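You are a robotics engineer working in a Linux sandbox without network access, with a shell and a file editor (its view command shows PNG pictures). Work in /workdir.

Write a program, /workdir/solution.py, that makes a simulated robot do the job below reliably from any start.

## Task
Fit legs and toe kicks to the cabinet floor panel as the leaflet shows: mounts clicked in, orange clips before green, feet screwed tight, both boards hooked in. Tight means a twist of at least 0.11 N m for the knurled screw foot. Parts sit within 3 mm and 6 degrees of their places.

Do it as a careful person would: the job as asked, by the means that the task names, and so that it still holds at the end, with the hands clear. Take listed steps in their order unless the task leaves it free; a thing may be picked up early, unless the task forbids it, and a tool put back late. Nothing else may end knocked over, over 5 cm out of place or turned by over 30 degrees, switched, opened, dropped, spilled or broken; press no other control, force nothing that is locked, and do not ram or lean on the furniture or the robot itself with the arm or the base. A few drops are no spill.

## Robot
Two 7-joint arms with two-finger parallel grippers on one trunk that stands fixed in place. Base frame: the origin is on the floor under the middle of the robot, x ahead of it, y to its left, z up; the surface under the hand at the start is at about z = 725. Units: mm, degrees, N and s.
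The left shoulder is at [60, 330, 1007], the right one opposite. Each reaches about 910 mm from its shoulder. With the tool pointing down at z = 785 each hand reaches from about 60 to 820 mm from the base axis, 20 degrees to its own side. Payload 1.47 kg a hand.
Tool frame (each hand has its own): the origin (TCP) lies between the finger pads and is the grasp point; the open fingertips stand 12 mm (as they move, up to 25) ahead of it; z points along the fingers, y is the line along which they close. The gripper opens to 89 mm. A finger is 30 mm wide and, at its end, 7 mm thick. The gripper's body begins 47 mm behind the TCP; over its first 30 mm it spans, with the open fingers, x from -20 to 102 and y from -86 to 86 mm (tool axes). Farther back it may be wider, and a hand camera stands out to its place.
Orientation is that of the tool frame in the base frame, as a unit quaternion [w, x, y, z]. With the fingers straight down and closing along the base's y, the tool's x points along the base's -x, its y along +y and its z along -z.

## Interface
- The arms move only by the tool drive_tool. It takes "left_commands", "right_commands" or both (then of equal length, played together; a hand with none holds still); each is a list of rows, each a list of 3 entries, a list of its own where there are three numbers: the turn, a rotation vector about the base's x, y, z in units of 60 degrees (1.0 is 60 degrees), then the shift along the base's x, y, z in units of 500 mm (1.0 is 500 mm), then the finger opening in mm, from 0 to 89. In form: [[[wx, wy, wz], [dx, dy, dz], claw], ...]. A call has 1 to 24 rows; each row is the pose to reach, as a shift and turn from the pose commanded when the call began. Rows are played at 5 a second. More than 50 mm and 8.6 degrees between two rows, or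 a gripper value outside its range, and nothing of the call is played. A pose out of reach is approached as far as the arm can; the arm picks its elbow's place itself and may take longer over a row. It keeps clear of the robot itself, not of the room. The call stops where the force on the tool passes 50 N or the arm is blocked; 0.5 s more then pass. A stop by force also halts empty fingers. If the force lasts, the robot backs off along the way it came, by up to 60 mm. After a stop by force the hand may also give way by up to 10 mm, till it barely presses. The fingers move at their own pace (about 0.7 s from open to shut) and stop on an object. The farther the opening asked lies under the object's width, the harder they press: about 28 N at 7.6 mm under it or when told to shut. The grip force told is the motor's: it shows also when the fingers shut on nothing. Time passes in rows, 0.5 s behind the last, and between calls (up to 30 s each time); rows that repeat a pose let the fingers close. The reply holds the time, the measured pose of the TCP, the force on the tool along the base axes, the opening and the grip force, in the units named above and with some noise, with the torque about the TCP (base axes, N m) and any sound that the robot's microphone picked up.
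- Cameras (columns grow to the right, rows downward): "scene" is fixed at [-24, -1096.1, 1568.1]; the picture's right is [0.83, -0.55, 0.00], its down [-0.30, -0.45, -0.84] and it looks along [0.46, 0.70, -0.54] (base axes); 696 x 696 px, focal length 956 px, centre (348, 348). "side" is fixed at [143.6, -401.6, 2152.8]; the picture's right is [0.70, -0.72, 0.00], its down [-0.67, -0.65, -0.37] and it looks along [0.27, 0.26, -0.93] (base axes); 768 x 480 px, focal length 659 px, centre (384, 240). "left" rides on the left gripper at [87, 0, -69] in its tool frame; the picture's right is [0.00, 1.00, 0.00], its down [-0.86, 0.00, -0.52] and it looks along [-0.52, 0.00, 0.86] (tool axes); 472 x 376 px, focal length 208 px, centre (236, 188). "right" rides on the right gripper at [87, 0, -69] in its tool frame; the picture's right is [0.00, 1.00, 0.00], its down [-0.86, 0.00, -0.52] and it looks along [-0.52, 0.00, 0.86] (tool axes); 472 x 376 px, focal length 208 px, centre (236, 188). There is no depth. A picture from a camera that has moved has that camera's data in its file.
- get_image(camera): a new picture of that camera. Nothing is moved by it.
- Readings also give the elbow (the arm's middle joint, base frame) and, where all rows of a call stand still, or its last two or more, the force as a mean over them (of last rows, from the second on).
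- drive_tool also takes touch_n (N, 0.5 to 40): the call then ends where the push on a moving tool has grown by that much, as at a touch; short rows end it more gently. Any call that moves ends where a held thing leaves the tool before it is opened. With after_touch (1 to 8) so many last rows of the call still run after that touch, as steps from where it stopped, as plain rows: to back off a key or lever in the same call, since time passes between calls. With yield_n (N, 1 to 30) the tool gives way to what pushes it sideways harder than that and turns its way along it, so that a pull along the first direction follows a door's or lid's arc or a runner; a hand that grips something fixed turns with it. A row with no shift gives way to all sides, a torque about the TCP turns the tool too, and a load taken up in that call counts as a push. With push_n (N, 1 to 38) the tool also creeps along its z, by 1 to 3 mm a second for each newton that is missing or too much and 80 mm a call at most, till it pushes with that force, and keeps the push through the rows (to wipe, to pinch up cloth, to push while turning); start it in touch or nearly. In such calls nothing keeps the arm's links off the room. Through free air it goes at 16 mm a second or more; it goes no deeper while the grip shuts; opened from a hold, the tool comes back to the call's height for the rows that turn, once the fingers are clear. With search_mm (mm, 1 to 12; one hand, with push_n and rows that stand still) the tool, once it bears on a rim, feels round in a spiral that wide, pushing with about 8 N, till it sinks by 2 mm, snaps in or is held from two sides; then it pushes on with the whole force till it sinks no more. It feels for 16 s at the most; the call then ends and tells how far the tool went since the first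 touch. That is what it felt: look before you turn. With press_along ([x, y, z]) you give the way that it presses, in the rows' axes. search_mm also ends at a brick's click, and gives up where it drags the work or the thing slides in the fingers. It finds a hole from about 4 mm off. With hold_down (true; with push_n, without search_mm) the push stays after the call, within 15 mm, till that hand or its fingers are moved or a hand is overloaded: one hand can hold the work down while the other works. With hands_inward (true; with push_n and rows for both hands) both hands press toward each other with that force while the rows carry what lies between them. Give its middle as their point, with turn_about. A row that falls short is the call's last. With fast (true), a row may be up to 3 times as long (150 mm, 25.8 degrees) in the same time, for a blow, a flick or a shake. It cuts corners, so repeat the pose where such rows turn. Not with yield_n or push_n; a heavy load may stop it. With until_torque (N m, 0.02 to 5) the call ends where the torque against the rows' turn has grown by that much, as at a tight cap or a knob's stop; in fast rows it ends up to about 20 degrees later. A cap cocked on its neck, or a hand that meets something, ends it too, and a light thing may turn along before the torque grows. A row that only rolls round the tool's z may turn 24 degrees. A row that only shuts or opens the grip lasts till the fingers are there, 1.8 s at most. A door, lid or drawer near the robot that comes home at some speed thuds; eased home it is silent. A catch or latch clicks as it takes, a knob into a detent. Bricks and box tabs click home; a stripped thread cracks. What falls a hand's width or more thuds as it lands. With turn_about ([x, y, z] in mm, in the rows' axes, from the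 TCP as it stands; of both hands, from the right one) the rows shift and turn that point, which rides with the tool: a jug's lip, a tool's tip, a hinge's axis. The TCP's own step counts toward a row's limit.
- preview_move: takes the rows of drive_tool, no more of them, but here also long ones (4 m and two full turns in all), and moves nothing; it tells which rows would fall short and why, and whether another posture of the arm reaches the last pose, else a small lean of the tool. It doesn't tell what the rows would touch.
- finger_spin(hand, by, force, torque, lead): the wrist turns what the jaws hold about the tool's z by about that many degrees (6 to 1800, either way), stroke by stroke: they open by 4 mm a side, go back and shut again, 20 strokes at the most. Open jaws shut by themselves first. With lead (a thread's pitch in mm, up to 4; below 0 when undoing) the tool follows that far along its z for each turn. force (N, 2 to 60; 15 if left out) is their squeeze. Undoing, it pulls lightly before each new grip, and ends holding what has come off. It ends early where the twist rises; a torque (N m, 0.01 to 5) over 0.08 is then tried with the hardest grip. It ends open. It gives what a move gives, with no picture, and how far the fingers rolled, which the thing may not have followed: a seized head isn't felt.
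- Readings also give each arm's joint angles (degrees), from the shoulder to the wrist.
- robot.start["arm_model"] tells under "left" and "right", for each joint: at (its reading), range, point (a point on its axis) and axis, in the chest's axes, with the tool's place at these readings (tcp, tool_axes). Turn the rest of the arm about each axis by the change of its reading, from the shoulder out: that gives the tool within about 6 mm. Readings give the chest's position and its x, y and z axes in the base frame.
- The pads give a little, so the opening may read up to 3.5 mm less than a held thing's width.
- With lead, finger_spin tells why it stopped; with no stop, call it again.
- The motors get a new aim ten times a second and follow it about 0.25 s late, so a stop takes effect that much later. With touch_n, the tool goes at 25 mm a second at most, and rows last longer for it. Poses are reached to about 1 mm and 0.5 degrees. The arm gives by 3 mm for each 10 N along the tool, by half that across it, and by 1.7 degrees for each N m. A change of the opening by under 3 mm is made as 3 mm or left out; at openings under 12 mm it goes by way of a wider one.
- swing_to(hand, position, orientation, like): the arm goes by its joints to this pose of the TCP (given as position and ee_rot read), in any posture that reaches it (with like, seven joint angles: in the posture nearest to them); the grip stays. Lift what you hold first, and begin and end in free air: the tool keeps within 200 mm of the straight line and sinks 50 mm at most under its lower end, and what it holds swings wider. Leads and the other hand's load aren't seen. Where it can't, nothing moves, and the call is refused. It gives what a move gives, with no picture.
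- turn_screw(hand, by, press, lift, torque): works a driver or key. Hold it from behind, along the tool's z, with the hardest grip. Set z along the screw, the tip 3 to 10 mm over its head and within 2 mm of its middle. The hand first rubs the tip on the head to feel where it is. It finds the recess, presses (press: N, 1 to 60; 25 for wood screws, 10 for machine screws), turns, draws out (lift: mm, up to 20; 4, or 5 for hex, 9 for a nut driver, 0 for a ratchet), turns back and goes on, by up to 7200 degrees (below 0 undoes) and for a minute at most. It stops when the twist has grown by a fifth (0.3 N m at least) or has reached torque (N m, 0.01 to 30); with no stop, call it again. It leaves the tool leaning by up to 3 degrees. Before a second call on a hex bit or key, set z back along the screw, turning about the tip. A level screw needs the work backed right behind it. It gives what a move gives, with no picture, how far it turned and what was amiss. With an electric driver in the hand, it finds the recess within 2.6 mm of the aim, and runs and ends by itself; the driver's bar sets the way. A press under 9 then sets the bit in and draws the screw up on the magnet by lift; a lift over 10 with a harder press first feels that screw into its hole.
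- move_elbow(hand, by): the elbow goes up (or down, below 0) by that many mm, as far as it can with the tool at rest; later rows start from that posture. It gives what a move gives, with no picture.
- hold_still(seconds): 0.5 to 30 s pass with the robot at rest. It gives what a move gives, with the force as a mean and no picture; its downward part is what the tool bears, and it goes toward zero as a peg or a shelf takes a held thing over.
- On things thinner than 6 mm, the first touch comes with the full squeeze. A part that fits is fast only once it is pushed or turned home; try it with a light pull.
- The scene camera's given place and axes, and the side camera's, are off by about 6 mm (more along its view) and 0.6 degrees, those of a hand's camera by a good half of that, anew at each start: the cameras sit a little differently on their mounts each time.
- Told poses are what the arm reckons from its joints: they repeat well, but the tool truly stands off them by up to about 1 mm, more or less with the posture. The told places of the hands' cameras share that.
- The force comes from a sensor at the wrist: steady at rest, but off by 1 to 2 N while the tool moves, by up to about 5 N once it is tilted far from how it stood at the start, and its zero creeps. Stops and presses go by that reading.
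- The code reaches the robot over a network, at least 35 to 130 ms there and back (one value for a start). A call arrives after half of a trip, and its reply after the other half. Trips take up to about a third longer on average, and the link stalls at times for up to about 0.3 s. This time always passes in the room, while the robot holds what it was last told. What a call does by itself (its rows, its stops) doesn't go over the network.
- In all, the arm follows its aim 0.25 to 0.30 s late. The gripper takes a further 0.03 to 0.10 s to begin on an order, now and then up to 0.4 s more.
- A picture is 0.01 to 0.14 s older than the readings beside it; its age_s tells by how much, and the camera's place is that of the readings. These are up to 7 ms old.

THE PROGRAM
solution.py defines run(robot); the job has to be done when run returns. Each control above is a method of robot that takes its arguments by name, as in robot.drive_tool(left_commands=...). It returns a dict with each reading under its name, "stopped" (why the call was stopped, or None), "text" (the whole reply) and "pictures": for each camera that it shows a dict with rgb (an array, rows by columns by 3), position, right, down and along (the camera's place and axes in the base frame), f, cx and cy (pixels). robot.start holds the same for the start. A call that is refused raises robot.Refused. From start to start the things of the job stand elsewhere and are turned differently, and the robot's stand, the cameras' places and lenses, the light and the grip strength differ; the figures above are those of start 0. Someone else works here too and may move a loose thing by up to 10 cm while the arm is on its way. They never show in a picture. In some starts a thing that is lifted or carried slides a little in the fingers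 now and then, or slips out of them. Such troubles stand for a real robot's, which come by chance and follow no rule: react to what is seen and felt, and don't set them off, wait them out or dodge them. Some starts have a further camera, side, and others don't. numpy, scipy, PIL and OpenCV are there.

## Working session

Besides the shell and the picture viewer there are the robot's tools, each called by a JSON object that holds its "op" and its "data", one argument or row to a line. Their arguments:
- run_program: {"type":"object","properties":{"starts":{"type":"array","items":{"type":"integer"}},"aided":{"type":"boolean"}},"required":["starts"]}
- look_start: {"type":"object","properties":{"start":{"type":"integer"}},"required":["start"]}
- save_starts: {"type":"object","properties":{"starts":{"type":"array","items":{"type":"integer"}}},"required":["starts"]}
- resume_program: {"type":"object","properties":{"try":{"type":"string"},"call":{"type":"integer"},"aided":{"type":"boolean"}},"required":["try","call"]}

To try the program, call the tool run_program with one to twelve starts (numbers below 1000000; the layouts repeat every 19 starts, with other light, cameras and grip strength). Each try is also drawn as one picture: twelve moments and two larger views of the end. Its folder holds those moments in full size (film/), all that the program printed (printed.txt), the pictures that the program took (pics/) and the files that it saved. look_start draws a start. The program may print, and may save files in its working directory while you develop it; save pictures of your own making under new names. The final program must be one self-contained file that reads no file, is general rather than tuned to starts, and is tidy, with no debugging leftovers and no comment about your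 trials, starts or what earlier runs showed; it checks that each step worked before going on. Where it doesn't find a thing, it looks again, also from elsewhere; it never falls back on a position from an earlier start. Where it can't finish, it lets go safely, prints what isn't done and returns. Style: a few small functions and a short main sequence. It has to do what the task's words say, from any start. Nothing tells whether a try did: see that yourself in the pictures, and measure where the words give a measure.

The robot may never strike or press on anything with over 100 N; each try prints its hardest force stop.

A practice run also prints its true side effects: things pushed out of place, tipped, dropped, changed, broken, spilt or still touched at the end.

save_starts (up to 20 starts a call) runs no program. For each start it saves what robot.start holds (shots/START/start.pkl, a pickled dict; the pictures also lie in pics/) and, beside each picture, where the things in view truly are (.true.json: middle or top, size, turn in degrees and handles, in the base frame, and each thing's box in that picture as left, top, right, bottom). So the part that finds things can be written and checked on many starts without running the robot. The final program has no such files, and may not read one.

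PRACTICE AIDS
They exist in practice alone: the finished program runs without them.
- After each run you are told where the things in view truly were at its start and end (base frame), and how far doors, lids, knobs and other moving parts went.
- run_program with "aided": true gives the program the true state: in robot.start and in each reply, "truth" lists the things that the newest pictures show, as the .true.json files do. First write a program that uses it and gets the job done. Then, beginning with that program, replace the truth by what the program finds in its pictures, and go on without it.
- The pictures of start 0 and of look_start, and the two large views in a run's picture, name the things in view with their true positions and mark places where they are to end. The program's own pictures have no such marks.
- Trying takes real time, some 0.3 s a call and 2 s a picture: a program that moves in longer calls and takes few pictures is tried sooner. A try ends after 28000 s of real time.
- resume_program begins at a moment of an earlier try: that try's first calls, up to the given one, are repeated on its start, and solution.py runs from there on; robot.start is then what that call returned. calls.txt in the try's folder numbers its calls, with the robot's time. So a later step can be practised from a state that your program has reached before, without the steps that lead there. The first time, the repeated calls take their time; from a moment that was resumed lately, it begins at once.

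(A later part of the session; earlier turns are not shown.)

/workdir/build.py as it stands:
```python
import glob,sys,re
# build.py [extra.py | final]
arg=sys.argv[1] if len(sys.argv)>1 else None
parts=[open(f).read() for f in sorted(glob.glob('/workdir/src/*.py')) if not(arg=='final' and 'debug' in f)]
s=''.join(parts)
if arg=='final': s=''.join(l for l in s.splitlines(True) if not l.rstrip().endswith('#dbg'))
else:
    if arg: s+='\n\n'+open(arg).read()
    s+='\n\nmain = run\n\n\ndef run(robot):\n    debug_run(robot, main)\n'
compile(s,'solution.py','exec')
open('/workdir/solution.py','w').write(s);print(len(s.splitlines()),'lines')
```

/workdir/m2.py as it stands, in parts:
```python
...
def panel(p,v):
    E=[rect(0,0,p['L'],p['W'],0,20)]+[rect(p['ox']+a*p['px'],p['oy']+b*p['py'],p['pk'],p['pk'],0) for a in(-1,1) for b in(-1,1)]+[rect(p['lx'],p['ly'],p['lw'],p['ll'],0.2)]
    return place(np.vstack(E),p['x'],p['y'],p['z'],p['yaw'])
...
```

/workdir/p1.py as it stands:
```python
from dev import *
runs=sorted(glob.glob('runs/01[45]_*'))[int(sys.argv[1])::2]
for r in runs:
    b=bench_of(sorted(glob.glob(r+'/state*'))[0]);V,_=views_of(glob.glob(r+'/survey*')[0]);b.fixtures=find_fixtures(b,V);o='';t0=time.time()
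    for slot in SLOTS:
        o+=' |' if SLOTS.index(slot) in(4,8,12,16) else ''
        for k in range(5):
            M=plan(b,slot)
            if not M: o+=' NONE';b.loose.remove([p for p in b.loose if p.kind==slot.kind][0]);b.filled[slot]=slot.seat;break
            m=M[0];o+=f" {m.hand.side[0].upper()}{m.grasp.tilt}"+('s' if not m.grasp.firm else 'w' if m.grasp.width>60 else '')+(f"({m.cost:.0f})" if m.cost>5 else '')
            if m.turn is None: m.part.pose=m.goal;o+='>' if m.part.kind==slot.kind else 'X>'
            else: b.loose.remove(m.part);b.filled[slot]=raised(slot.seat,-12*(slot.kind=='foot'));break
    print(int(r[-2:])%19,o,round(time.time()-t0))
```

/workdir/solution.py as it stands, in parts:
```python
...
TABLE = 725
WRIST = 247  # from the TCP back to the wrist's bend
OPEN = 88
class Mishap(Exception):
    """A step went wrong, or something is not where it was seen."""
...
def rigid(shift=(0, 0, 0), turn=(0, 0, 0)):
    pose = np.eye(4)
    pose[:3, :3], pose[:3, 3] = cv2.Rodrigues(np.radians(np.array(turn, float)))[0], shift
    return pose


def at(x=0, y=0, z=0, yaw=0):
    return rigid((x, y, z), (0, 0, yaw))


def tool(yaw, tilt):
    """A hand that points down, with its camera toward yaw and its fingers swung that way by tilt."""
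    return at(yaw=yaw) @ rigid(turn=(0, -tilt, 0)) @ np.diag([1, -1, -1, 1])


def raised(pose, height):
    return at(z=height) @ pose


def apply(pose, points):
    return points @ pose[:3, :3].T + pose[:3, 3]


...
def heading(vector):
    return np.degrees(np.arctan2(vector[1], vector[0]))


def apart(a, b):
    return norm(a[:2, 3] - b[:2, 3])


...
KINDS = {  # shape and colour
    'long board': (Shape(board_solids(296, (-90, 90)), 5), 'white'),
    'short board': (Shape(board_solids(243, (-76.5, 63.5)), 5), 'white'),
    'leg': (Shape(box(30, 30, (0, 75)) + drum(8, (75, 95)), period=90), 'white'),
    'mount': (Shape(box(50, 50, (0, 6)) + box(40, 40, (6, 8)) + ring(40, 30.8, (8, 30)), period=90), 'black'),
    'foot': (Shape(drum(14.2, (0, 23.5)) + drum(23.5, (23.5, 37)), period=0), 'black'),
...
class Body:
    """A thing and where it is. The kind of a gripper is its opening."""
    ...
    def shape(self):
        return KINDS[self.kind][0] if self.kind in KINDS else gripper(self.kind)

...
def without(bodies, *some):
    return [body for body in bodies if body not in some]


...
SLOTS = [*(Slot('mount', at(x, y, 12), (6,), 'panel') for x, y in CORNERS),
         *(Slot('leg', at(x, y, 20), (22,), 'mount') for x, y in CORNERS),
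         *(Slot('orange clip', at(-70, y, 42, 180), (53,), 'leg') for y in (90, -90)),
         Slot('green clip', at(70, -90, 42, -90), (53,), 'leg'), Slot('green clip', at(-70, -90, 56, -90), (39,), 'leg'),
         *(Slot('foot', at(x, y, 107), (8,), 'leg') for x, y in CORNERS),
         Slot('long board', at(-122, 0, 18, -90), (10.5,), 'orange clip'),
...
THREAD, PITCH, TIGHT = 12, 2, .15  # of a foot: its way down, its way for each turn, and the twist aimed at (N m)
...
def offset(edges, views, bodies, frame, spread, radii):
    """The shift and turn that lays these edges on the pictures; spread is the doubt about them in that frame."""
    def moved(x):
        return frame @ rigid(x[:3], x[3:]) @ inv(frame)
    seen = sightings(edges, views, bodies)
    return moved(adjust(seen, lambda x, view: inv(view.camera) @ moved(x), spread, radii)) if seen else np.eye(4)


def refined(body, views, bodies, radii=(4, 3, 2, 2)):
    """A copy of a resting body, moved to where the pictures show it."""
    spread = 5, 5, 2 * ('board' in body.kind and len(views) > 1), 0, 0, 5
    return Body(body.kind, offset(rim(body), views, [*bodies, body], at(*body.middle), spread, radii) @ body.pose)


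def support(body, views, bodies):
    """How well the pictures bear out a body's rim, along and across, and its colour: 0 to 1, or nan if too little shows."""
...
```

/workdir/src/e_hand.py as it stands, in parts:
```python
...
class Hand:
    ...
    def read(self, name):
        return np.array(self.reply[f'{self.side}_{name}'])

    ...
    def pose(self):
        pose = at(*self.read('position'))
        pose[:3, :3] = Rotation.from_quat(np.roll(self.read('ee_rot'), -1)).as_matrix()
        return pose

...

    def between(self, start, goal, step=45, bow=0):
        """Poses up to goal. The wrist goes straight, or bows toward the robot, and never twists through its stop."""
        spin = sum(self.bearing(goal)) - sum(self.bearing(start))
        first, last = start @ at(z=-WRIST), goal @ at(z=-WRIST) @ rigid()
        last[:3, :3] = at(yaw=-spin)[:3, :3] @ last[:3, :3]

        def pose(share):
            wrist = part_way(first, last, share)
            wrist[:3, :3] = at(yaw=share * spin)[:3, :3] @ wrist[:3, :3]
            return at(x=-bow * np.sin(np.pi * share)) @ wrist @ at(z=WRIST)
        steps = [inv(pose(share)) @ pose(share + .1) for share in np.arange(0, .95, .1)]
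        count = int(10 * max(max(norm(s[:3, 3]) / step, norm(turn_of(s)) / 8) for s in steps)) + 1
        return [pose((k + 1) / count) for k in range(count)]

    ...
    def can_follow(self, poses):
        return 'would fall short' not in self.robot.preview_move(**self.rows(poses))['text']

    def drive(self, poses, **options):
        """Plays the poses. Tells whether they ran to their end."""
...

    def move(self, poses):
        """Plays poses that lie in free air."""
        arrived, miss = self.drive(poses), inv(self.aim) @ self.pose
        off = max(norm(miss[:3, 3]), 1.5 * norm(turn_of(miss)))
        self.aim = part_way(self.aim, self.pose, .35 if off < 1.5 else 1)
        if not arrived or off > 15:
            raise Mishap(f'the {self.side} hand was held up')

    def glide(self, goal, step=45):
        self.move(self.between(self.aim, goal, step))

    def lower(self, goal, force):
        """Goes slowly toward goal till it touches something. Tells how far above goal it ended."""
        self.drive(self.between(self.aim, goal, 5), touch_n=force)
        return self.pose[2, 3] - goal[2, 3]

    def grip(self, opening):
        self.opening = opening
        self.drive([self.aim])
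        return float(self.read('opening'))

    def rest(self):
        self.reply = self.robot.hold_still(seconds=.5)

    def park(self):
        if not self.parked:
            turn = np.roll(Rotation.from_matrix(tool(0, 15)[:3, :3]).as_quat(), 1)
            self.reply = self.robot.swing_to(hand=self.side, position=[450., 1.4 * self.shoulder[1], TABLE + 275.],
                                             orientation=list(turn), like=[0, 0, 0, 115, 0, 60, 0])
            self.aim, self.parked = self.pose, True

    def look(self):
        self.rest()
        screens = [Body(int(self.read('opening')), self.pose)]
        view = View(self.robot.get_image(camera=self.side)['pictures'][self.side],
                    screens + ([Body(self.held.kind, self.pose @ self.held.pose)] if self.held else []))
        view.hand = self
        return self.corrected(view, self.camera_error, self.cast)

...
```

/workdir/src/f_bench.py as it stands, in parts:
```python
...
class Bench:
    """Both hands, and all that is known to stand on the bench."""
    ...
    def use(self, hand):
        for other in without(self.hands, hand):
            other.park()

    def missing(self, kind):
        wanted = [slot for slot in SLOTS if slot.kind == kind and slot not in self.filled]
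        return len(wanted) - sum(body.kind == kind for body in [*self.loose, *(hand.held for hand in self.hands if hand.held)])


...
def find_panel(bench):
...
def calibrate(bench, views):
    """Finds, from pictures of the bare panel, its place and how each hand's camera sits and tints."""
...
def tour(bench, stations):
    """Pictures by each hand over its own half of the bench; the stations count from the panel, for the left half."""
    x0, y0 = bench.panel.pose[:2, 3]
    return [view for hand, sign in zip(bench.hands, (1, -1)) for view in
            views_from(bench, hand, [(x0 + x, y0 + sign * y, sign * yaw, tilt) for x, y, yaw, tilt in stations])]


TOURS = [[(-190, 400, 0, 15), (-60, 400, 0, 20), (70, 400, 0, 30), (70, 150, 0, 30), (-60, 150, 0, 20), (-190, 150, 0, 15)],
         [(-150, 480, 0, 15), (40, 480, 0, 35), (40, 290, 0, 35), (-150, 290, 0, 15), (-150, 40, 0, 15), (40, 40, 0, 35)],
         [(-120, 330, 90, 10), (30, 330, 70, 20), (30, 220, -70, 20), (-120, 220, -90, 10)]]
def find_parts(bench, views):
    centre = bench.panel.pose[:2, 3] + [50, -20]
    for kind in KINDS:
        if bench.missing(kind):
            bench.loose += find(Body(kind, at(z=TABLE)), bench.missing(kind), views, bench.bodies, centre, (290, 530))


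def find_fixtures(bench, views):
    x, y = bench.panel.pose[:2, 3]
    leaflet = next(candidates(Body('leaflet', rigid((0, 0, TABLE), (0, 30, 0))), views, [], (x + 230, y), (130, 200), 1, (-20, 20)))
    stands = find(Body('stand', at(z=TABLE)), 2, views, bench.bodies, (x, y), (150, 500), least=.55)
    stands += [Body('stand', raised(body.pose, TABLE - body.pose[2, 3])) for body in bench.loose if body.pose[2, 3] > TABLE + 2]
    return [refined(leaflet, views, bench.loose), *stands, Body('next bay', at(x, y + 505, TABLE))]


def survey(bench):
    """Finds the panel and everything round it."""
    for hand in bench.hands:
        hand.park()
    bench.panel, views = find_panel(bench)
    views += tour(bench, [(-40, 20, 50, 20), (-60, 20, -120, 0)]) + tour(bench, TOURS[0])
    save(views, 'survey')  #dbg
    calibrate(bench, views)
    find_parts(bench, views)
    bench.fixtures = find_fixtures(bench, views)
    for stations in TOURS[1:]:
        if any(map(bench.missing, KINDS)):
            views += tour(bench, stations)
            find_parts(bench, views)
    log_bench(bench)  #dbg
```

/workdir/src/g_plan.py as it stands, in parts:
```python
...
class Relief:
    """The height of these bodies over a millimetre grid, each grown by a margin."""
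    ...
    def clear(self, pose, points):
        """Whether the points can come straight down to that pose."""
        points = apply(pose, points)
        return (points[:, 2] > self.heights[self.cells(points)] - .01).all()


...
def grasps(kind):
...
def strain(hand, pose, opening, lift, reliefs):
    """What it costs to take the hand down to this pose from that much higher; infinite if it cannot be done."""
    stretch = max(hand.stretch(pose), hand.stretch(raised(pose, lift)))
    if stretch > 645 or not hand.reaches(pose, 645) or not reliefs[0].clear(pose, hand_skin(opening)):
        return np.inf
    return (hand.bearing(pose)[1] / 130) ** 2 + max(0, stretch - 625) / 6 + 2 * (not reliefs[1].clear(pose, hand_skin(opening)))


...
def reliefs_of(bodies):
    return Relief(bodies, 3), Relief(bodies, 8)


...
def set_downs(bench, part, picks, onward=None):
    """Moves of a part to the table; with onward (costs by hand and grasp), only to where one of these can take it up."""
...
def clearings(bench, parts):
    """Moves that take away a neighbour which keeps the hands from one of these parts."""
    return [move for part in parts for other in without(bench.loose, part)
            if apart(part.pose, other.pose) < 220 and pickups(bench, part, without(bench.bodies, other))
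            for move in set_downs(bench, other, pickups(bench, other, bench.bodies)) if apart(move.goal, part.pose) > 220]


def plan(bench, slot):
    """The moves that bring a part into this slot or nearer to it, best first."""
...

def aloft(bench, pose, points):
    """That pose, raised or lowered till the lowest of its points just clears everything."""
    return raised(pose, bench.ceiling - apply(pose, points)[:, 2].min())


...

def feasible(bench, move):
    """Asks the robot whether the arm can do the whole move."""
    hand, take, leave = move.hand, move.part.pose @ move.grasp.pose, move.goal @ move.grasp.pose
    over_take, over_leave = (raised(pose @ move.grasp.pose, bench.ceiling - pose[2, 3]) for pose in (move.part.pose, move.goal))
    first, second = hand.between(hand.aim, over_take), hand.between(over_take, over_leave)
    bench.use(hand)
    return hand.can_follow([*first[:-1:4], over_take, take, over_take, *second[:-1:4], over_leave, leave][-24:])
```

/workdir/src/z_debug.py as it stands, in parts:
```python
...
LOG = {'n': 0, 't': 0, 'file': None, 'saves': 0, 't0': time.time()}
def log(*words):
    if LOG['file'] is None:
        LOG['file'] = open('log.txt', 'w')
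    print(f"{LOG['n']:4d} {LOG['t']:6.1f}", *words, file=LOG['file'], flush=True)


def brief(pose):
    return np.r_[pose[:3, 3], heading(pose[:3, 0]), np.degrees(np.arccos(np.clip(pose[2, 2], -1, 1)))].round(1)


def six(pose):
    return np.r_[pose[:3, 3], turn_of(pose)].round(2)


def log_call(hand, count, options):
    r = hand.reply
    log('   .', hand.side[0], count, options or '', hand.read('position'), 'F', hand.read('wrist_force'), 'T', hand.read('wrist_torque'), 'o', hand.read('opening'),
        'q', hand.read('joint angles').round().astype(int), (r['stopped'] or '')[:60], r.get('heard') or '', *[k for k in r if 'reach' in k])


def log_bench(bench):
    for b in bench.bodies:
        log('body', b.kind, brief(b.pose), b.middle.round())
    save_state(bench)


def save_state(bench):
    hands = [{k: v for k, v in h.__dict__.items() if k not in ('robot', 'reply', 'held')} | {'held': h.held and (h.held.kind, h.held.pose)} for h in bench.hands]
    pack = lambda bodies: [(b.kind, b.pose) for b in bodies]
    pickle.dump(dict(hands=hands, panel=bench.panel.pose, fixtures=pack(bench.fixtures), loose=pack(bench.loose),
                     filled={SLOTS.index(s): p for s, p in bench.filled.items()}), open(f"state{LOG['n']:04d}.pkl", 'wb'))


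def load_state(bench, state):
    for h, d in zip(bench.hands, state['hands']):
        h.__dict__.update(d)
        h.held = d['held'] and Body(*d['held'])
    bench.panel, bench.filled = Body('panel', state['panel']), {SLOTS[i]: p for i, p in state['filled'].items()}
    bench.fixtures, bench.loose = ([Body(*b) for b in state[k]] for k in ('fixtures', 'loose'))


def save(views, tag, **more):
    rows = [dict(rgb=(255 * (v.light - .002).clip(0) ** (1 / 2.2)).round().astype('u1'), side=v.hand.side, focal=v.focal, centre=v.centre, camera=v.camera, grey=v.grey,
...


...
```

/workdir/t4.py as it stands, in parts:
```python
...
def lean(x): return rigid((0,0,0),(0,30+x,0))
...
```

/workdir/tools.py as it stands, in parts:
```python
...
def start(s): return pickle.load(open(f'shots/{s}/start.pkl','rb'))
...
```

```bash
cd /workdir && python3 - <<'E'
import re
p='src/e_hand.py';s=open(p).read()
s=s.replace("goal @ at(z=-WRIST) @ rigid()","goal @ at(z=-WRIST)")
s=s.replace("def between(self, start, goal, step=45, bow=0):","def between(self, start, goal, step=42, bow=0):")
s=s.replace("def glide(self, goal, step=45):","def glide(self, goal, step=42):")
s=s.replace('''    def move(self, poses):
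        """Plays poses that lie in free air."""
        arrived, miss = self.drive(poses), inv(self.aim) @ self.pose''','''    def move(self, poses, **options):
        """Plays poses that lie in free air."""
        arrived, miss = self.drive(poses, **options), inv(self.aim) @ self.pose''')
old=s[s.index("    def park(self):"):s.index("    def look(self):")]
new='''    def swing(self, pose, joints):
        turn = np.roll(Rotation.from_matrix(pose[:3, :3]).as_quat(), 1)
        self.reply = self.robot.swing_to(hand=self.side, position=pose[:3, 3].tolist(), orientation=turn.tolist(), like=list(joints))
        self.aim = self.pose
        log_call(self, 0, 'swing')  #dbg

    def park(self):
        home = at(450, 1.4 * self.shoulder[1], TABLE + 275) @ tool(0, 15)
        if self.aim[2, 3] < home[2, 3] - 30:
            self.glide(home)
        if not self.parked:
            self.swing(home, [0, 0, 0, 115, 0, 60, 0])
        self.parked = True

'''
s=s.replace(old,new)
open(p,'w').write(s)
p='src/g_plan.py';s=open(p).read()
old=s[s.index("def aloft("):s.index("def feasible(")]
new='''def aloft(bench, pose, points, least=-np.inf):
    """That pose, raised (by least at least) till the lowest of its points just clears everything."""
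    return raised(pose, max(least, bench.ceiling - apply(pose, points)[:, 2].min()))


def route(bench, hand, goal):
    """Poses that lead the raised hand to above goal, round the leaflet if need be."""
    relief, points = Relief(bench.fixtures, 8), hand.skin
    paths = [[aloft(bench, pose, points, 0) for pose in hand.between(hand.aim, aloft(bench, goal, points), bow=bow)]
             for bow in (0, 50, 100, 160)]
    return min(paths, key=lambda path: sum(not relief.clear(pose, points) for pose in path))


'''
s=s.replace(old,new).replace("if apart(part.pose, other.pose) < 220 and","if apart(part.pose, other.pose) < 330 and")
s=s.replace("if apart(move.goal, part.pose) > 220]","if apart(move.goal, part.pose) > 330]")
open(p,'w').write(s)
E
cat > src/h_act.py <<'E'


# ---------------------------------------------------------------- looking closely

def trueness(bench, view):
    """Notes where the work stands now. Returns what is left: the error of this view's height and lean."""
    edges = np.vstack([body.edges for body in bench.work])
    seen = offset(edges, [view], bench.bodies, bench.panel.pose, (5, 5, 1, .3, .3, 2), (8, 6, 4, 3, 2, 2)) @ bench.panel.pose
    log('panel', six(inv(bench.panel.pose) @ seen))  #dbg
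    bench.panel.pose = at(*seen[:2, 3], TABLE, heading(seen[:3, 0]))
    return seen @ inv(bench.panel.pose)


def check_held(bench, hand, view):
    """Notes how the part sits in the fingers."""
    for spread, radii, least in ((4, .5, 4, .3, 4, .3), (8, 6, 4, 3, 2), 2.5), ((2, .5, .05, .3, .3, .3), (3, 2, 2), 0):
        frame = at(*hand.pose[:3, 3], heading(hand.pose[:3, 1]) - 90)
        shift = offset(view.screens[1].edges, [view], [], frame, spread, radii)
        skin = view.screens[1].skin(20)
        log('held', six(inv(frame) @ shift @ frame))  #dbg
        if norm(apply(shift, skin) - skin, axis=1).max() > least:
            view.screens[1].pose = shift @ view.screens[1].pose
    hand.held.pose = inv(hand.pose) @ view.screens[1].pose


def seated_pose(bench, slot, move):
    """Takes a picture of the held part and of what takes it. Returns the hand's pose with the part in its seat."""
    view = move.hand.look()
    save([view], 'seat', slot=SLOTS.index(slot), turn=move.turn, pose=move.hand.pose, held=move.hand.held.pose, panel=bench.panel.pose)  #dbg
    check_held(bench, move.hand, view)
    error = trueness(bench, view)
    view.camera = inv(error) @ view.camera
    part = Body(slot.kind, bench.panel.pose @ slot.seat @ at(yaw=move.turn))
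    edges = np.vstack([body.edges for body in bench.work if body.kind == slot.host])
    near = norm(edges[:, :2] - part.pose[:2, 3], axis=1) < norm(part.shape.high[:2]) + 20
    near &= edges[:, 2] > edges[near, 2].max() - 25
    play = offset(edges[near], [view], bench.bodies, at(*edges[near, :3].mean(0)), (.5, .5, 0, 0, 0, .5), (3, 2, 2))
    log('host', six(inv(part.pose) @ play @ part.pose))  #dbg
    return error @ play @ part.pose @ inv(move.hand.held.pose)


def check_around(bench, view, place):
    """Makes sure that the loose things near a place still stand where they were seen."""
    for body in bench.loose:
        if apart(body.pose, place) < 200:
            others = without(bench.bodies, body)
            now = refined(body, [view], others)
            score = support(now, [view], others)
            log('around', body.kind, body.pose[:2, 3].round(), six(inv(body.pose) @ now.pose)[[0, 1, 5]], round(score, 2), now.dbg)  #dbg
            if score < .2:
                raise Mishap(f'a {body.kind} has been moved')


# ---------------------------------------------------------------- handling parts

def rise(bench, hand):
    goal = aloft(bench, hand.aim, hand.skin, 0)
    if goal[2, 3] > hand.aim[2, 3] + 2:
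        hand.glide(goal, 20)


def travel(bench, hand, goal):
    bench.use(hand)
    rise(bench, hand)
    hand.move(route(bench, hand, goal))


def take_hold(hand, grasp):
    if abs(hand.grip(0) - grasp.width) > 4:
        raise Mishap('the fingers did not close on the part')


def pick(bench, move):
    hand, part = move.hand, move.part
    hand.opening = move.grasp.opening
    travel(bench, hand, part.pose @ move.grasp.pose)
    view = hand.look()
    save([view], 'pick', part=(part.kind, part.pose))  #dbg
    check_around(bench, view, part.pose)
    part.pose = refined(part, [view], without(bench.bodies, part)).pose
    goal = part.pose @ move.grasp.pose
    hand.glide(aloft(bench, goal, hand.skin))
    if hand.lower(goal, 5) > 2.5:
        raise Mishap(f'something lies in the way to a {part.kind}')
    take_hold(hand, move.grasp)
    bench.loose.remove(part)
    hand.held = Body(part.kind, raised(inv(move.grasp.pose), 0))
    log('picked', six(inv(goal) @ hand.pose))  #dbg
    rise(bench, hand)


def let_go(bench, move):
    """Opens the fingers, drops whatever push the arm still has, and rises."""
    hand = move.hand
    hand.grip(move.grasp.opening)
    hand.held = None
    hand.swing(raised(hand.pose, 4), hand.read('joint angles'))
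    rise(bench, hand)


def set_down(bench, move):
    hand = move.hand
    travel(bench, hand, move.goal @ inv(hand.held.pose))
    view = hand.look()
    check_held(bench, hand, view)
    check_around(bench, view, move.goal)
    goal = move.goal @ inv(hand.held.pose)
    hand.glide(aloft(bench, goal, hand.skin))
    if abs(hand.lower(raised(goal, -5), 4) - 5) > 4:
        raise Mishap(f'the {move.part.kind} did not come down on the table')
    bench.loose.append(Body(move.part.kind, move.goal))
    let_go(bench, move)


def enter(bench, slot, move, rim):
    """Pecks at a rim, each time aimed anew by a picture, till the part goes in. Returns the hand's pose with it seated."""
    hand = move.hand
    for attempt in range(14):
        seated = seated_pose(bench, slot, move)
        seated = at(*.3 * attempt ** .5 * (attempt > 1) * np.array([np.cos(2.4 * attempt), np.sin(2.4 * attempt)])) @ seated
        hand.move(hand.between(hand.aim, raised(seated, rim + 4), 5))
        ran = hand.drive([raised(seated, rim + height) for height in (2, 0, -2, -4)])
        height = hand.pose[2, 3] - seated[2, 3]
        log('PECK', slot.kind, attempt, 'IN' if height < rim - 2.2 else 'out', round(height - rim, 1), six(inv(seated) @ raised(hand.pose, -height)), hand.side, move.grasp.tilt)  #dbg
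        if not ran:
            break
        if height < rim - 2.2:
            return seated
        hand.move([raised(seated, rim + 2), raised(seated, rim + 6)])
    raise Mishap(f'the {slot.kind} would not go in')


def click(hand, seated):
    for force in 26, 30, 34:
        hand.drive([hand.aim] * 12, push_n=force, yield_n=2, press_along=[0, 0, -1])
        if 'snap' in (hand.reply.get('heard') or ''):
            return
    raise Mishap('the mount did not click in')


def insert(bench, slot, move):
    hand = move.hand
    travel(bench, hand, move.goal @ inv(hand.held.pose))
    seated = seated_pose(bench, slot, move)
    hand.glide(aloft(bench, seated, hand.skin))
    if hand.lower(raised(seated, slot.rims[0] + 7), 5) > 2:
        raise Mishap(f'something lies in the way of the {slot.kind}')
    for rim in slot.rims:
        seated = enter(bench, slot, move, rim)
    if not any(hand.lower(raised(seated, -3), force) < 3 + 2.5 for force in (5, 8, 12)):
        raise Mishap(f'the {slot.kind} jammed')
    log('SEAT', slot.kind, round(hand.pose[2, 3] - seated[2, 3], 1))  #dbg
    if slot.kind == 'mount':
        click(hand, seated)
    bench.filled[slot] = slot.seat
    let_go(bench, move)
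    view = hand.look()
    save([view], 'after', slot=SLOTS.index(slot))  #dbg
    trueness(bench, view)
    *others, part = bench.work
    now = refined(part, [view], others)
    log('AFTER', slot.kind, six(inv(part.pose) @ now.pose), round(support(now, [view], others), 2), now.dbg)  #dbg


# ---------------------------------------------------------------- screwing a foot tight

def sweeps(bench, foot):
    """Each hand's widest runs of yaw, at any tilt, through which it can turn this foot; best first."""
    reliefs, found = reliefs_of([body for body in bench.bodies if apart(body.pose, foot) > 5]), []
    for hand, grasp in itertools.product(bench.hands, {grasp.tilt: grasp for grasp in grasps('foot') if grasp.tilt >= 0}.values()):
        first = heading(foot[:3, 3] - hand.shoulder) - heading((foot @ grasp.pose)[:3, 1]) + 90
        yaws = [first + step for step in range(120, -121, -8)]
        for fits, run in itertools.groupby(yaws, lambda yaw: strain(hand, foot @ at(yaw=yaw) @ grasp.pose, grasp.opening, 25, reliefs) < 2):
            run = list(run)
            found += [(len(run) - grasp.tilt / 3, hand, grasp, run)] * (fits and len(run) > 4)
    return [entry[1:] for entry in sorted(found, key=lambda entry: -entry[0])]


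def twist_on(hand, foot):
    """The twist (N m) that the wrist feels about the foot's axis."""
    return (hand.read('wrist_torque') + np.cross(hand.pose[:3, 3] - foot[:3, 3], hand.read('wrist_force')) / 1000)[2]


def tighten(bench, slot):
    def poses(yaws):
        return [raised(foot, PITCH * (yaw - yaws[0]) / 360) @ at(yaw=yaw) @ grasp.pose for yaw in yaws]
    foot = bench.panel.pose @ bench.filled[slot]
    for hand, grasp, yaws in sweeps(bench, foot):
        bench.use(hand)
        if hand.can_follow([*hand.between(hand.aim, poses(yaws)[0])[::4], *poses(yaws)[::3]]):
            break
    else:
        raise Mishap('no hand can turn the foot')
    log('SWEEP', hand.side, grasp.tilt, round(yaws[0]), round(yaws[-1]))  #dbg
    hand.opening = grasp.opening
    travel(bench, hand, poses(yaws)[0])
    foot = trueness(bench, hand.look()) @ bench.panel.pose @ bench.filled[slot]
    hand.glide(aloft(bench, poses(yaws)[0], hand.skin))
    if hand.lower(poses(yaws)[0], 5) > 2.5:
        raise Mishap('something lies in the way to the foot')
    while bench.filled[slot][2, 3] > slot.seat[2, 3] - THREAD - 5:
        take_hold(hand, grasp)
        hand.drive(poses(yaws)[1:], until_torque=.1)
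        done = int(np.argmin([norm(inv(pose) @ hand.pose - np.eye(4)) for pose in [at(*hand.pose[:3, 3] - pose[:3, 3]) @ pose for pose in poses(yaws)]]))
        twist = twist_on(hand, foot)
        hand.grip(grasp.opening)
        twist -= twist_on(hand, foot)
        foot, bench.filled[slot] = (raised(pose, -PITCH * 8 * done / 360) for pose in (foot, bench.filled[slot]))
        log('STROKE', done * 8, round(bench.filled[slot][2, 3], 1), round(twist, 3))  #dbg
        if twist > TIGHT:
            bench.filled[slot] = raised(slot.seat, -THREAD)
            return rise(bench, hand)
        hand.move(poses(yaws)[:done:3][::-1] or poses(yaws)[:1], fast=True)
    raise Mishap('the foot does not get tight')


# ---------------------------------------------------------------- the job

def resurvey(bench):
    """Finds everything anew."""
    views = tour(bench, TOURS[0])
    save(views, 'resurvey')  #dbg
    edges = np.vstack([body.edges for body in bench.work])
    bench.panel.pose = offset(edges, views, bench.work, bench.panel.pose, (9, 9, 0, 0, 0, 4), (12, 8, 6, 4, 3, 2)) @ bench.panel.pose
    bench.loose, bench.fixtures = [], []
    find_all(bench, views)


def recover(bench, move):
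    """Frees the hands, looks at everything anew, and sets down what is still held."""
    for hand in bench.hands:
        hand.rest()
        if not hand.held or hand.read('opening') < 5:
            hand.held = None
            hand.grip(max(hand.opening, min(OPEN, int(hand.read('opening')) + 10)))
        hand.swing(raised(hand.pose, 4), hand.read('joint angles'))
        rise(bench, hand)
    resurvey(bench)
    if move and move.hand.held:
        set_down(bench, min(set_downs(bench, move.part, {(move.hand, move.grasp): 0}), key=lambda move: move.cost))


def fill(bench, slot):
    """Brings a part into the slot, by way of the table if need be, and makes it fast."""
    move, troubled = None, False
    for _ in range(10):
        try:
            if troubled:
                recover(bench, move)
            troubled = False
            if slot not in bench.filled:
                move = next((move for move in plan(bench, slot)[:30] if feasible(bench, move)), None)
                if not move:
                    raise Mishap(f'no {slot.kind} can be reached')
                log('MOVE', SLOTS.index(slot), move.part.kind, brief(move.part.pose), move.hand.side, move.grasp.tilt, move.grasp.width, move.turn, round(move.cost, 1))  #dbg
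                pick(bench, move)
                if move.turn is None:
                    set_down(bench, move)
                    continue
                insert(bench, slot, move)
            if slot.kind == 'foot':
                save_state(bench)  #dbg
                tighten(bench, slot)
            save_state(bench)  #dbg
            return
        except Mishap as mishap:
            log('MISHAP', mishap)  #dbg
            print('trouble:', mishap, LOG['n'])  #dbg
            troubled = True
            LOG['mishaps'] = LOG.get('mishaps', 0) + 1  #dbg
            if LOG['mishaps'] > MISHAPS: raise  #dbg
    raise Mishap(f'a {slot.kind} could not be fitted')


def run(robot):
    bench = Bench(robot)
    survey(bench)
    for slot in SLOTS:
        fill(bench, slot)
    for hand in bench.hands:
        hand.park()
E
python3 - <<'E'
p='/workdir/src/f_bench.py';s=open(p).read()
old=s[s.index("def survey(bench):"):]
new='''def find_all(bench, views):
    """Finds the loose parts and the fixtures in these pictures, and takes more while parts are missing."""
    find_parts(bench, views)
    bench.fixtures = find_fixtures(bench, views)
    for stations in TOURS[1:]:
        if any(map(bench.missing, KINDS)):
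            views += tour(bench, stations)
            find_parts(bench, views)
    log_bench(bench)  #dbg


def survey(bench):
    """Finds the panel and everything round it."""
    for hand in bench.hands:
        hand.park()
    bench.panel, views = find_panel(bench)
    views += tour(bench, [(-40, 20, 50, 20), (-60, 20, -120, 0)]) + tour(bench, TOURS[0])
    save(views, 'survey')  #dbg
    calibrate(bench, views)
    find_all(bench, views)
'''
open(p,'w').write(s.replace(old,new))
p='/workdir/src/z_debug.py';s=open(p).read()
s=s.replace("LOG = {","MISHAPS = 4\nLOG = {")
open(p,'w').write(s)
E
cat > res.py <<'E'
# res.py RUN STATE_N [body]  -> builds solution.py that goes on from that saved state
import sys,glob,base64,os
run,n=sys.argv[1],int(sys.argv[2])
d=open(glob.glob(f'/workdir/runs/{run}*/state{n:04d}.pkl')[0],'rb').read()
body=open(sys.argv[3]).read() if len(sys.argv)>3 else '''    for slot in SLOTS:
        if slot not in bench.filled or slot.kind=='foot' and bench.filled[slot][2,3]>95.01: fill(bench, slot)
    for hand in bench.hands: hand.park()
'''
open('/tmp/res_x.py','w').write(f'''def run(robot):
    import base64
    robot.start = dict(robot.start)
    robot.start.setdefault('arm_model', {{s: dict(point=[0, [60, y, 0]]) for s, y in (('left', 330), ('right', -330))}})
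    bench=Bench(robot);load_state(bench,pickle.loads(base64.b64decode({base64.b64encode(d)!r})));LOG['n']={n}
{body}''')
os.system('python3 /workdir/build.py /tmp/res_x.py')
E
python3 build.py && (python3 p1.py 0 & python3 p1.py 1; wait)
```

```text
1219 lines
2  L20 R10 L0 L20 | L20 L30(7)> R10 L50(8)> L0 L40s(9)> R10 | R0 R20 R20w(6) R30(7) | L20 R10 R0 R0 | L0 R0 26
3  R0 R20 L0 NONE | R0 R20 L10 L40(7) | R0 R20 R0 R0 | R0 R0 R0 R20 | L-10 R0 24
5  L0 R0 L0 L0 | L0 L30 L0 L20 | R0 R10w(5) R0 R0w | L0 R0 R0 R0 | L0 R0 22
7  L0 R0 L0 L10 | L0 L20 L0 L30 | R0 R30w(10) R20 R10 | R10 R0 R0 R0 | L0 R0 22
9  R10 R0 L0 R40(7)> R0 | R20 R30(6) L0 L20 | R0 R20 R20 R20(5) | R10 R0 R0 R60(10)> R0 | L0 R20 23
11  L0 R0 L0 L0 | L0 L20 L30 L30(7) | R20w(6) R10(6)X> R60s(17)> R0 R20 R0 | R10 R0 R0 R0 | L0 R10 26
13  L10 R10 L0 L10 | L10 L30 L0 L60(6)> L0 | R0 R-10w(5) R20 R0 | L10 R10 R0 R0 | L0 R0 16
0  L0 R0 L0 L20 | L0 L20 L10 L0 | R0 R20(6) R0 R20(7) | R10 R0 R0 R0 | L0 R0 23
1  L10 R0 L-10 NONE | L10 R20 R20 L30(7) | R0 R0 R0 R-10w | R0 R0 R0 R10 | L0 R0 25
4  R0 R0 L0 L10 | R0 R20 L10 R20 | R0 R20w(6) R20 R20w | R0 R0 R0 R0 | L-10 R0(5)> R0 22
6  R0 R0 L0 L10 | R0 L30(7) L20 L50(6)> R0 | R20 R20 R20 R0 | R0 R0 R0 R0 | L-10 R0 22
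8  L0 R10 L0 L10 | L10 R20 L10 L10 | R0 R0 R0 R20w | L0 R0 R0 R60(6)> R0 | L0 R0 21
10  R0 R10 L0 R20 | R0 R20 L0 L20 | R0 R0 R20 R50w(9)> R0 | R0 R0 R0 R10 | L-10 R0 24
12  L0 L20 L0 L30(9) | L0 L20 L10 L20s(8)> L0 | R-10 R20w(8) R0 R10 | L10 R0 R0 R0 | L0 R0 17
```

```bash
cd /workdir && sed -i 's/for move in set_downs(bench, other, pickups(bench, other, bench.bodies)) if apart(move.goal, part.pose) > 330\]/for move in set_downs(bench, other, pickups(bench, other, bench.bodies))\n            if apart(move.goal, part.pose) > max(220, apart(other.pose, part.pose) + 60)]/' src/g_plan.py && python3 build.py && (python3 p1.py 0 & python3 p1.py 1; wait) | grep -c NONE
```

```text
1220 lines
0
```

{"op": "run_program", "data": {
  "starts": [57,62,64]
}}

```text
start 57: the program ran to its end; ended at 657 s after 395 calls; force stops 1, the hardest at 63 N; side effects: plinth mount1 is still touched; picture: runs/016_start57/film.png
truly, at the start (base frame, mm): square cabinet leg middle [727.0, 229.0, 772.0], turned 150.0 degrees; square cabinet leg middle [503.0, 386.0, 772.0], turned -172.0 degrees; square cabinet leg middle [711.0, 158.0, 772.0], turned 152.0 degrees; square cabinet leg middle [565.0, 416.0, 772.0], turned 135.0 degrees; orange kick clip middle [440.0, -322.0, 732.0], turned -39.0 degrees; orange kick clip middle [762.0, -151.0, 732.0], turned 0.0 degrees; green kick clip middle [662.0, -525.0, 732.0], turned -114.0 degrees; green kick clip middle [825.0, -358.0, 732.0], turned -117.0 degrees; long toe kick middle [582.0, 324.0, 779.0], turned 179.0 degrees; short toe kick middle [639.0, -416.0, 779.0], turned -1.0 degrees; black leg mount middle [468.0, 143.0, 740.0], turned -180.0 degrees; knurled screw foot middle [434.0, -451.0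, 743.0], turned -24.0 degrees; black leg mount middle [443.0, 253.0, 740.0], turned 177.0 degrees; knurled screw foot middle [560.0, -500.0, 743.0], turned 175.0 degrees; black leg mount middle [539.0, 151.0, 740.0], turned -90.0 degrees; knurled screw foot middle [665.0, -268.0, 743.0], turned -106.0 degrees
truly, at the end (base frame, mm): square cabinet leg middle [727.0, 229.0, 772.0], turned 150.0 degrees; square cabinet leg middle [503.0, 386.0, 772.0], turned -172.0 degrees; square cabinet leg middle [711.0, 158.0, 772.0], turned 152.0 degrees; square cabinet leg middle [565.0, 416.0, 772.0], turned 135.0 degrees; orange kick clip middle [440.0, -322.0, 732.0], turned -39.0 degrees; orange kick clip middle [762.0, -151.0, 732.0], turned 0.0 degrees; green kick clip middle [662.0, -525.0, 732.0], turned -114.0 degrees; green kick clip middle [825.0, -358.0, 732.0], turned -117.0 degrees; long toe kick middle [582.0, 324.0, 779.0], turned 179.0 degrees; short toe kick middle [639.0, -416.0, 779.0], turned -1.0 degrees; black leg mount middle [660.0, -143.0, 752.0], turned 91.0 degrees; knurled screw foot middle [434.0, -451.0, 743.0], turned -24.0 degrees; black leg mount middle [448.0, 219.0, 742.0], turned -135.0 degrees; knurled screw foot middle [560.0, -500.0, 743.0], turned 175.0 degrees; black leg mount middle [658.0, 37.0, 752.0], turned -89.0 degrees; knurled screw foot middle [665.0, -268.0, 743.0], turned -106.0 degrees
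trouble: the mount would not go in 157
trouble: the mount did not come down on the table 245
trouble: the mount did not come down on the table 295
trouble: the mount did not come down on the table 345
trouble: the mount did not come down on the table 395
   set_down(bench, min(set_downs(bench, move.part, {(move.hand, move.grasp): 0}), key=lambda move: move.cost))
    ~~~~~~~~^^^^^^^^^^^^^^^^^^^^^^^^^^^^^^^^^^^^^^^^^^^^^^^^^^^^^^^^^^^^^^^^^^^^^^^^^^^^^^^^^^^^^^^^^^^^^^^^^^^
  File "solution.py", line 965, in set_down
    raise Mishap(f'the {move.part.kind} did not come down on the table')
<run_path>.Mishap: the mount did not come down on the table

start 62: the program ran to its end; ended at 641 s after 377 calls; force stops 0; side effects: none; picture: runs/016_start62/film.png
truly, at the start (base frame, mm): square cabinet leg middle [789.0, 147.0, 772.0], turned 54.0 degrees; square cabinet leg middle [449.0, 410.0, 772.0], turned 127.0 degrees; square cabinet leg middle [609.0, 418.0, 772.0], turned 23.0 degrees; square cabinet leg middle [816.0, 223.0, 772.0], turned -34.0 degrees; orange kick clip middle [649.0, -258.0, 732.0], turned 158.0 degrees; orange kick clip middle [550.0, -340.0, 732.0], turned 85.0 degrees; green kick clip middle [742.0, -249.0, 732.0], turned -98.0 degrees; green kick clip middle [690.0, -383.0, 732.0], turned -84.0 degrees; long toe kick middle [590.0, 327.0, 779.0], turned -180.0 degrees; short toe kick middle [595.0, -488.0, 775.0], turned -2.0 degrees; black leg mount middle [440.0, 152.0, 740.0], turned -111.0 degrees; knurled screw foot middle [410.0, -221.0, 743.0], turned -98.0 degrees; black leg mount middle [434.0, 241.0, 740.0], turned -164.0 degrees; knurled screw foot middle [497.0, -412.0, 743.0], turned 83.0 degrees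; black leg mount middle [554.0, 213.0, 740.0], turned 80.0 degrees; knurled screw foot middle [541.0, -255.0, 743.0], turned -4.0 degrees
truly, at the end (base frame, mm): square cabinet leg middle [789.0, 147.0, 772.0], turned 54.0 degrees; square cabinet leg middle [603.0, 143.0, 773.0], turned 165.0 degrees; square cabinet leg middle [609.0, 418.0, 772.0], turned 23.0 degrees; square cabinet leg middle [816.0, 223.0, 772.0], turned -34.0 degrees; orange kick clip middle [649.0, -258.0, 732.0], turned 158.0 degrees; orange kick clip middle [550.0, -340.0, 732.0], turned 85.0 degrees; green kick clip middle [742.0, -249.0, 732.0], turned -98.0 degrees; green kick clip middle [690.0, -383.0, 732.0], turned -84.0 degrees; long toe kick middle [590.0, 327.0, 779.0], turned -180.0 degrees; short toe kick middle [595.0, -488.0, 775.0], turned -2.0 degrees; black leg mount middle [662.0, -141.0, 752.0], turned -180.0 degrees; knurled screw foot middle [410.0, -221.0, 743.0], turned -98.0 degrees; black leg mount middle [522.0, 39.0, 752.0], turned 180.0 degrees; knurled screw foot middle [497.0, -412.0, 743.0], turned 83.0 degrees; black leg mount middle [662.0, 39.0, 752.0], turned 90.0 degrees; knurled screw foot middle [541.0, -255.0, 743.0], turned -4.0 degrees
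trouble: a leg has been moved 124
trouble: a leg has been moved 173
trouble: a leg has been moved 246
trouble: the fingers did not close on the part 298
trouble: the left hand was held up 377
py", line 998, in insert
    travel(bench, hand, move.goal @ inv(hand.held.pose))
    ~~~~~~^^^^^^^^^^^^^^^^^^^^^^^^^^^^^^^^^^^^^^^^^^^^^^
  File "solution.py", line 920, in travel
    hand.move(route(bench, hand, goal))
    ~~~~~~~~~^^^^^^^^^^^^^^^^^^^^^^^^^^
  File "solution.py", line 509, in move
    raise Mishap(f'the {self.side} hand was held up')
<run_path>.Mishap: the left hand was held up

start 64: the program ran to its end; ended at 670 s after 428 calls; force stops 0; side effects: plinth mount2 is still touched; picture: runs/016_start64/film.png
truly, at the start (base frame, mm): square cabinet leg middle [715.0, 179.0, 772.0], turned -113.0 degrees; square cabinet leg middle [442.0, 176.0, 772.0], turned -119.0 degrees; square cabinet leg middle [518.0, 371.0, 772.0], turned -98.0 degrees; square cabinet leg middle [842.0, 243.0, 772.0], turned 49.0 degrees; orange kick clip middle [866.0, -383.0, 732.0], turned 164.0 degrees; orange kick clip middle [741.0, -305.0, 732.0], turned -157.0 degrees; green kick clip middle [736.0, -234.0, 732.0], turned -91.0 degrees; green kick clip middle [776.0, -399.0, 732.0], turned 148.0 degrees; long toe kick middle [713.0, 333.0, 779.0], turned -174.0 degrees; short toe kick middle [539.0, -498.0, 775.0], turned -25.0 degrees; black leg mount middle [414.0, 41.0, 740.0], turned 167.0 degrees; knurled screw foot middle [473.0, -278.0, 743.0], turned -100.0 degrees; black leg mount middle [464.0, 290.0, 740.0], turned -107.0 degrees; knurled screw foot middle [442.0, -386.0, 743.0], turned 28.0 degrees; black leg mount middle [722.0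, 244.0, 740.0], turned 170.0 degrees; knurled screw foot middle [623.0, -255.0, 743.0], turned -175.0 degrees
truly, at the end (base frame, mm): square cabinet leg middle [715.0, 179.0, 772.0], turned -113.0 degrees; square cabinet leg middle [442.0, 176.0, 772.0], turned -119.0 degrees; square cabinet leg middle [518.0, 371.0, 772.0], turned -98.0 degrees; square cabinet leg middle [842.0, 243.0, 772.0], turned 49.0 degrees; orange kick clip middle [866.0, -383.0, 732.0], turned 164.0 degrees; orange kick clip middle [741.0, -305.0, 732.0], turned -157.0 degrees; green kick clip middle [736.0, -234.0, 732.0], turned -91.0 degrees; green kick clip middle [776.0, -399.0, 732.0], turned 148.0 degrees; long toe kick middle [713.0, 333.0, 779.0], turned -174.0 degrees; short toe kick middle [539.0, -498.0, 775.0], turned -25.0 degrees; black leg mount middle [637.0, -139.0, 752.0], turned 86.0 degrees; knurled screw foot middle [473.0, -278.0, 743.0], turned -100.0 degrees; black leg mount middle [650.0, 41.0, 752.0], turned -94.0 degrees; knurled screw foot middle [442.0, -386.0, 743.0], turned 28.0 degrees; black leg mount middle [606.0, 221.0, 741.0], turned 135.0 degrees; knurled screw foot middle [623.0, -255.0, 743.0], turned -175.0 degrees
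trouble: the mount would not go in 223
trouble: the left hand was held up 269
trouble: something lies in the way of the mount 327
trouble: the mount did not come down on the table 377
trouble: the mount did not come down on the table 428
   set_down(bench, min(set_downs(bench, move.part, {(move.hand, move.grasp): 0}), key=lambda move: move.cost))
    ~~~~~~~~^^^^^^^^^^^^^^^^^^^^^^^^^^^^^^^^^^^^^^^^^^^^^^^^^^^^^^^^^^^^^^^^^^^^^^^^^^^^^^^^^^^^^^^^^^^^^^^^^^^
  File "solution.py", line 965, in set_down
    raise Mishap(f'the {move.part.kind} did not come down on the table')
<run_path>.Mishap: the mount did not come down on the table
```

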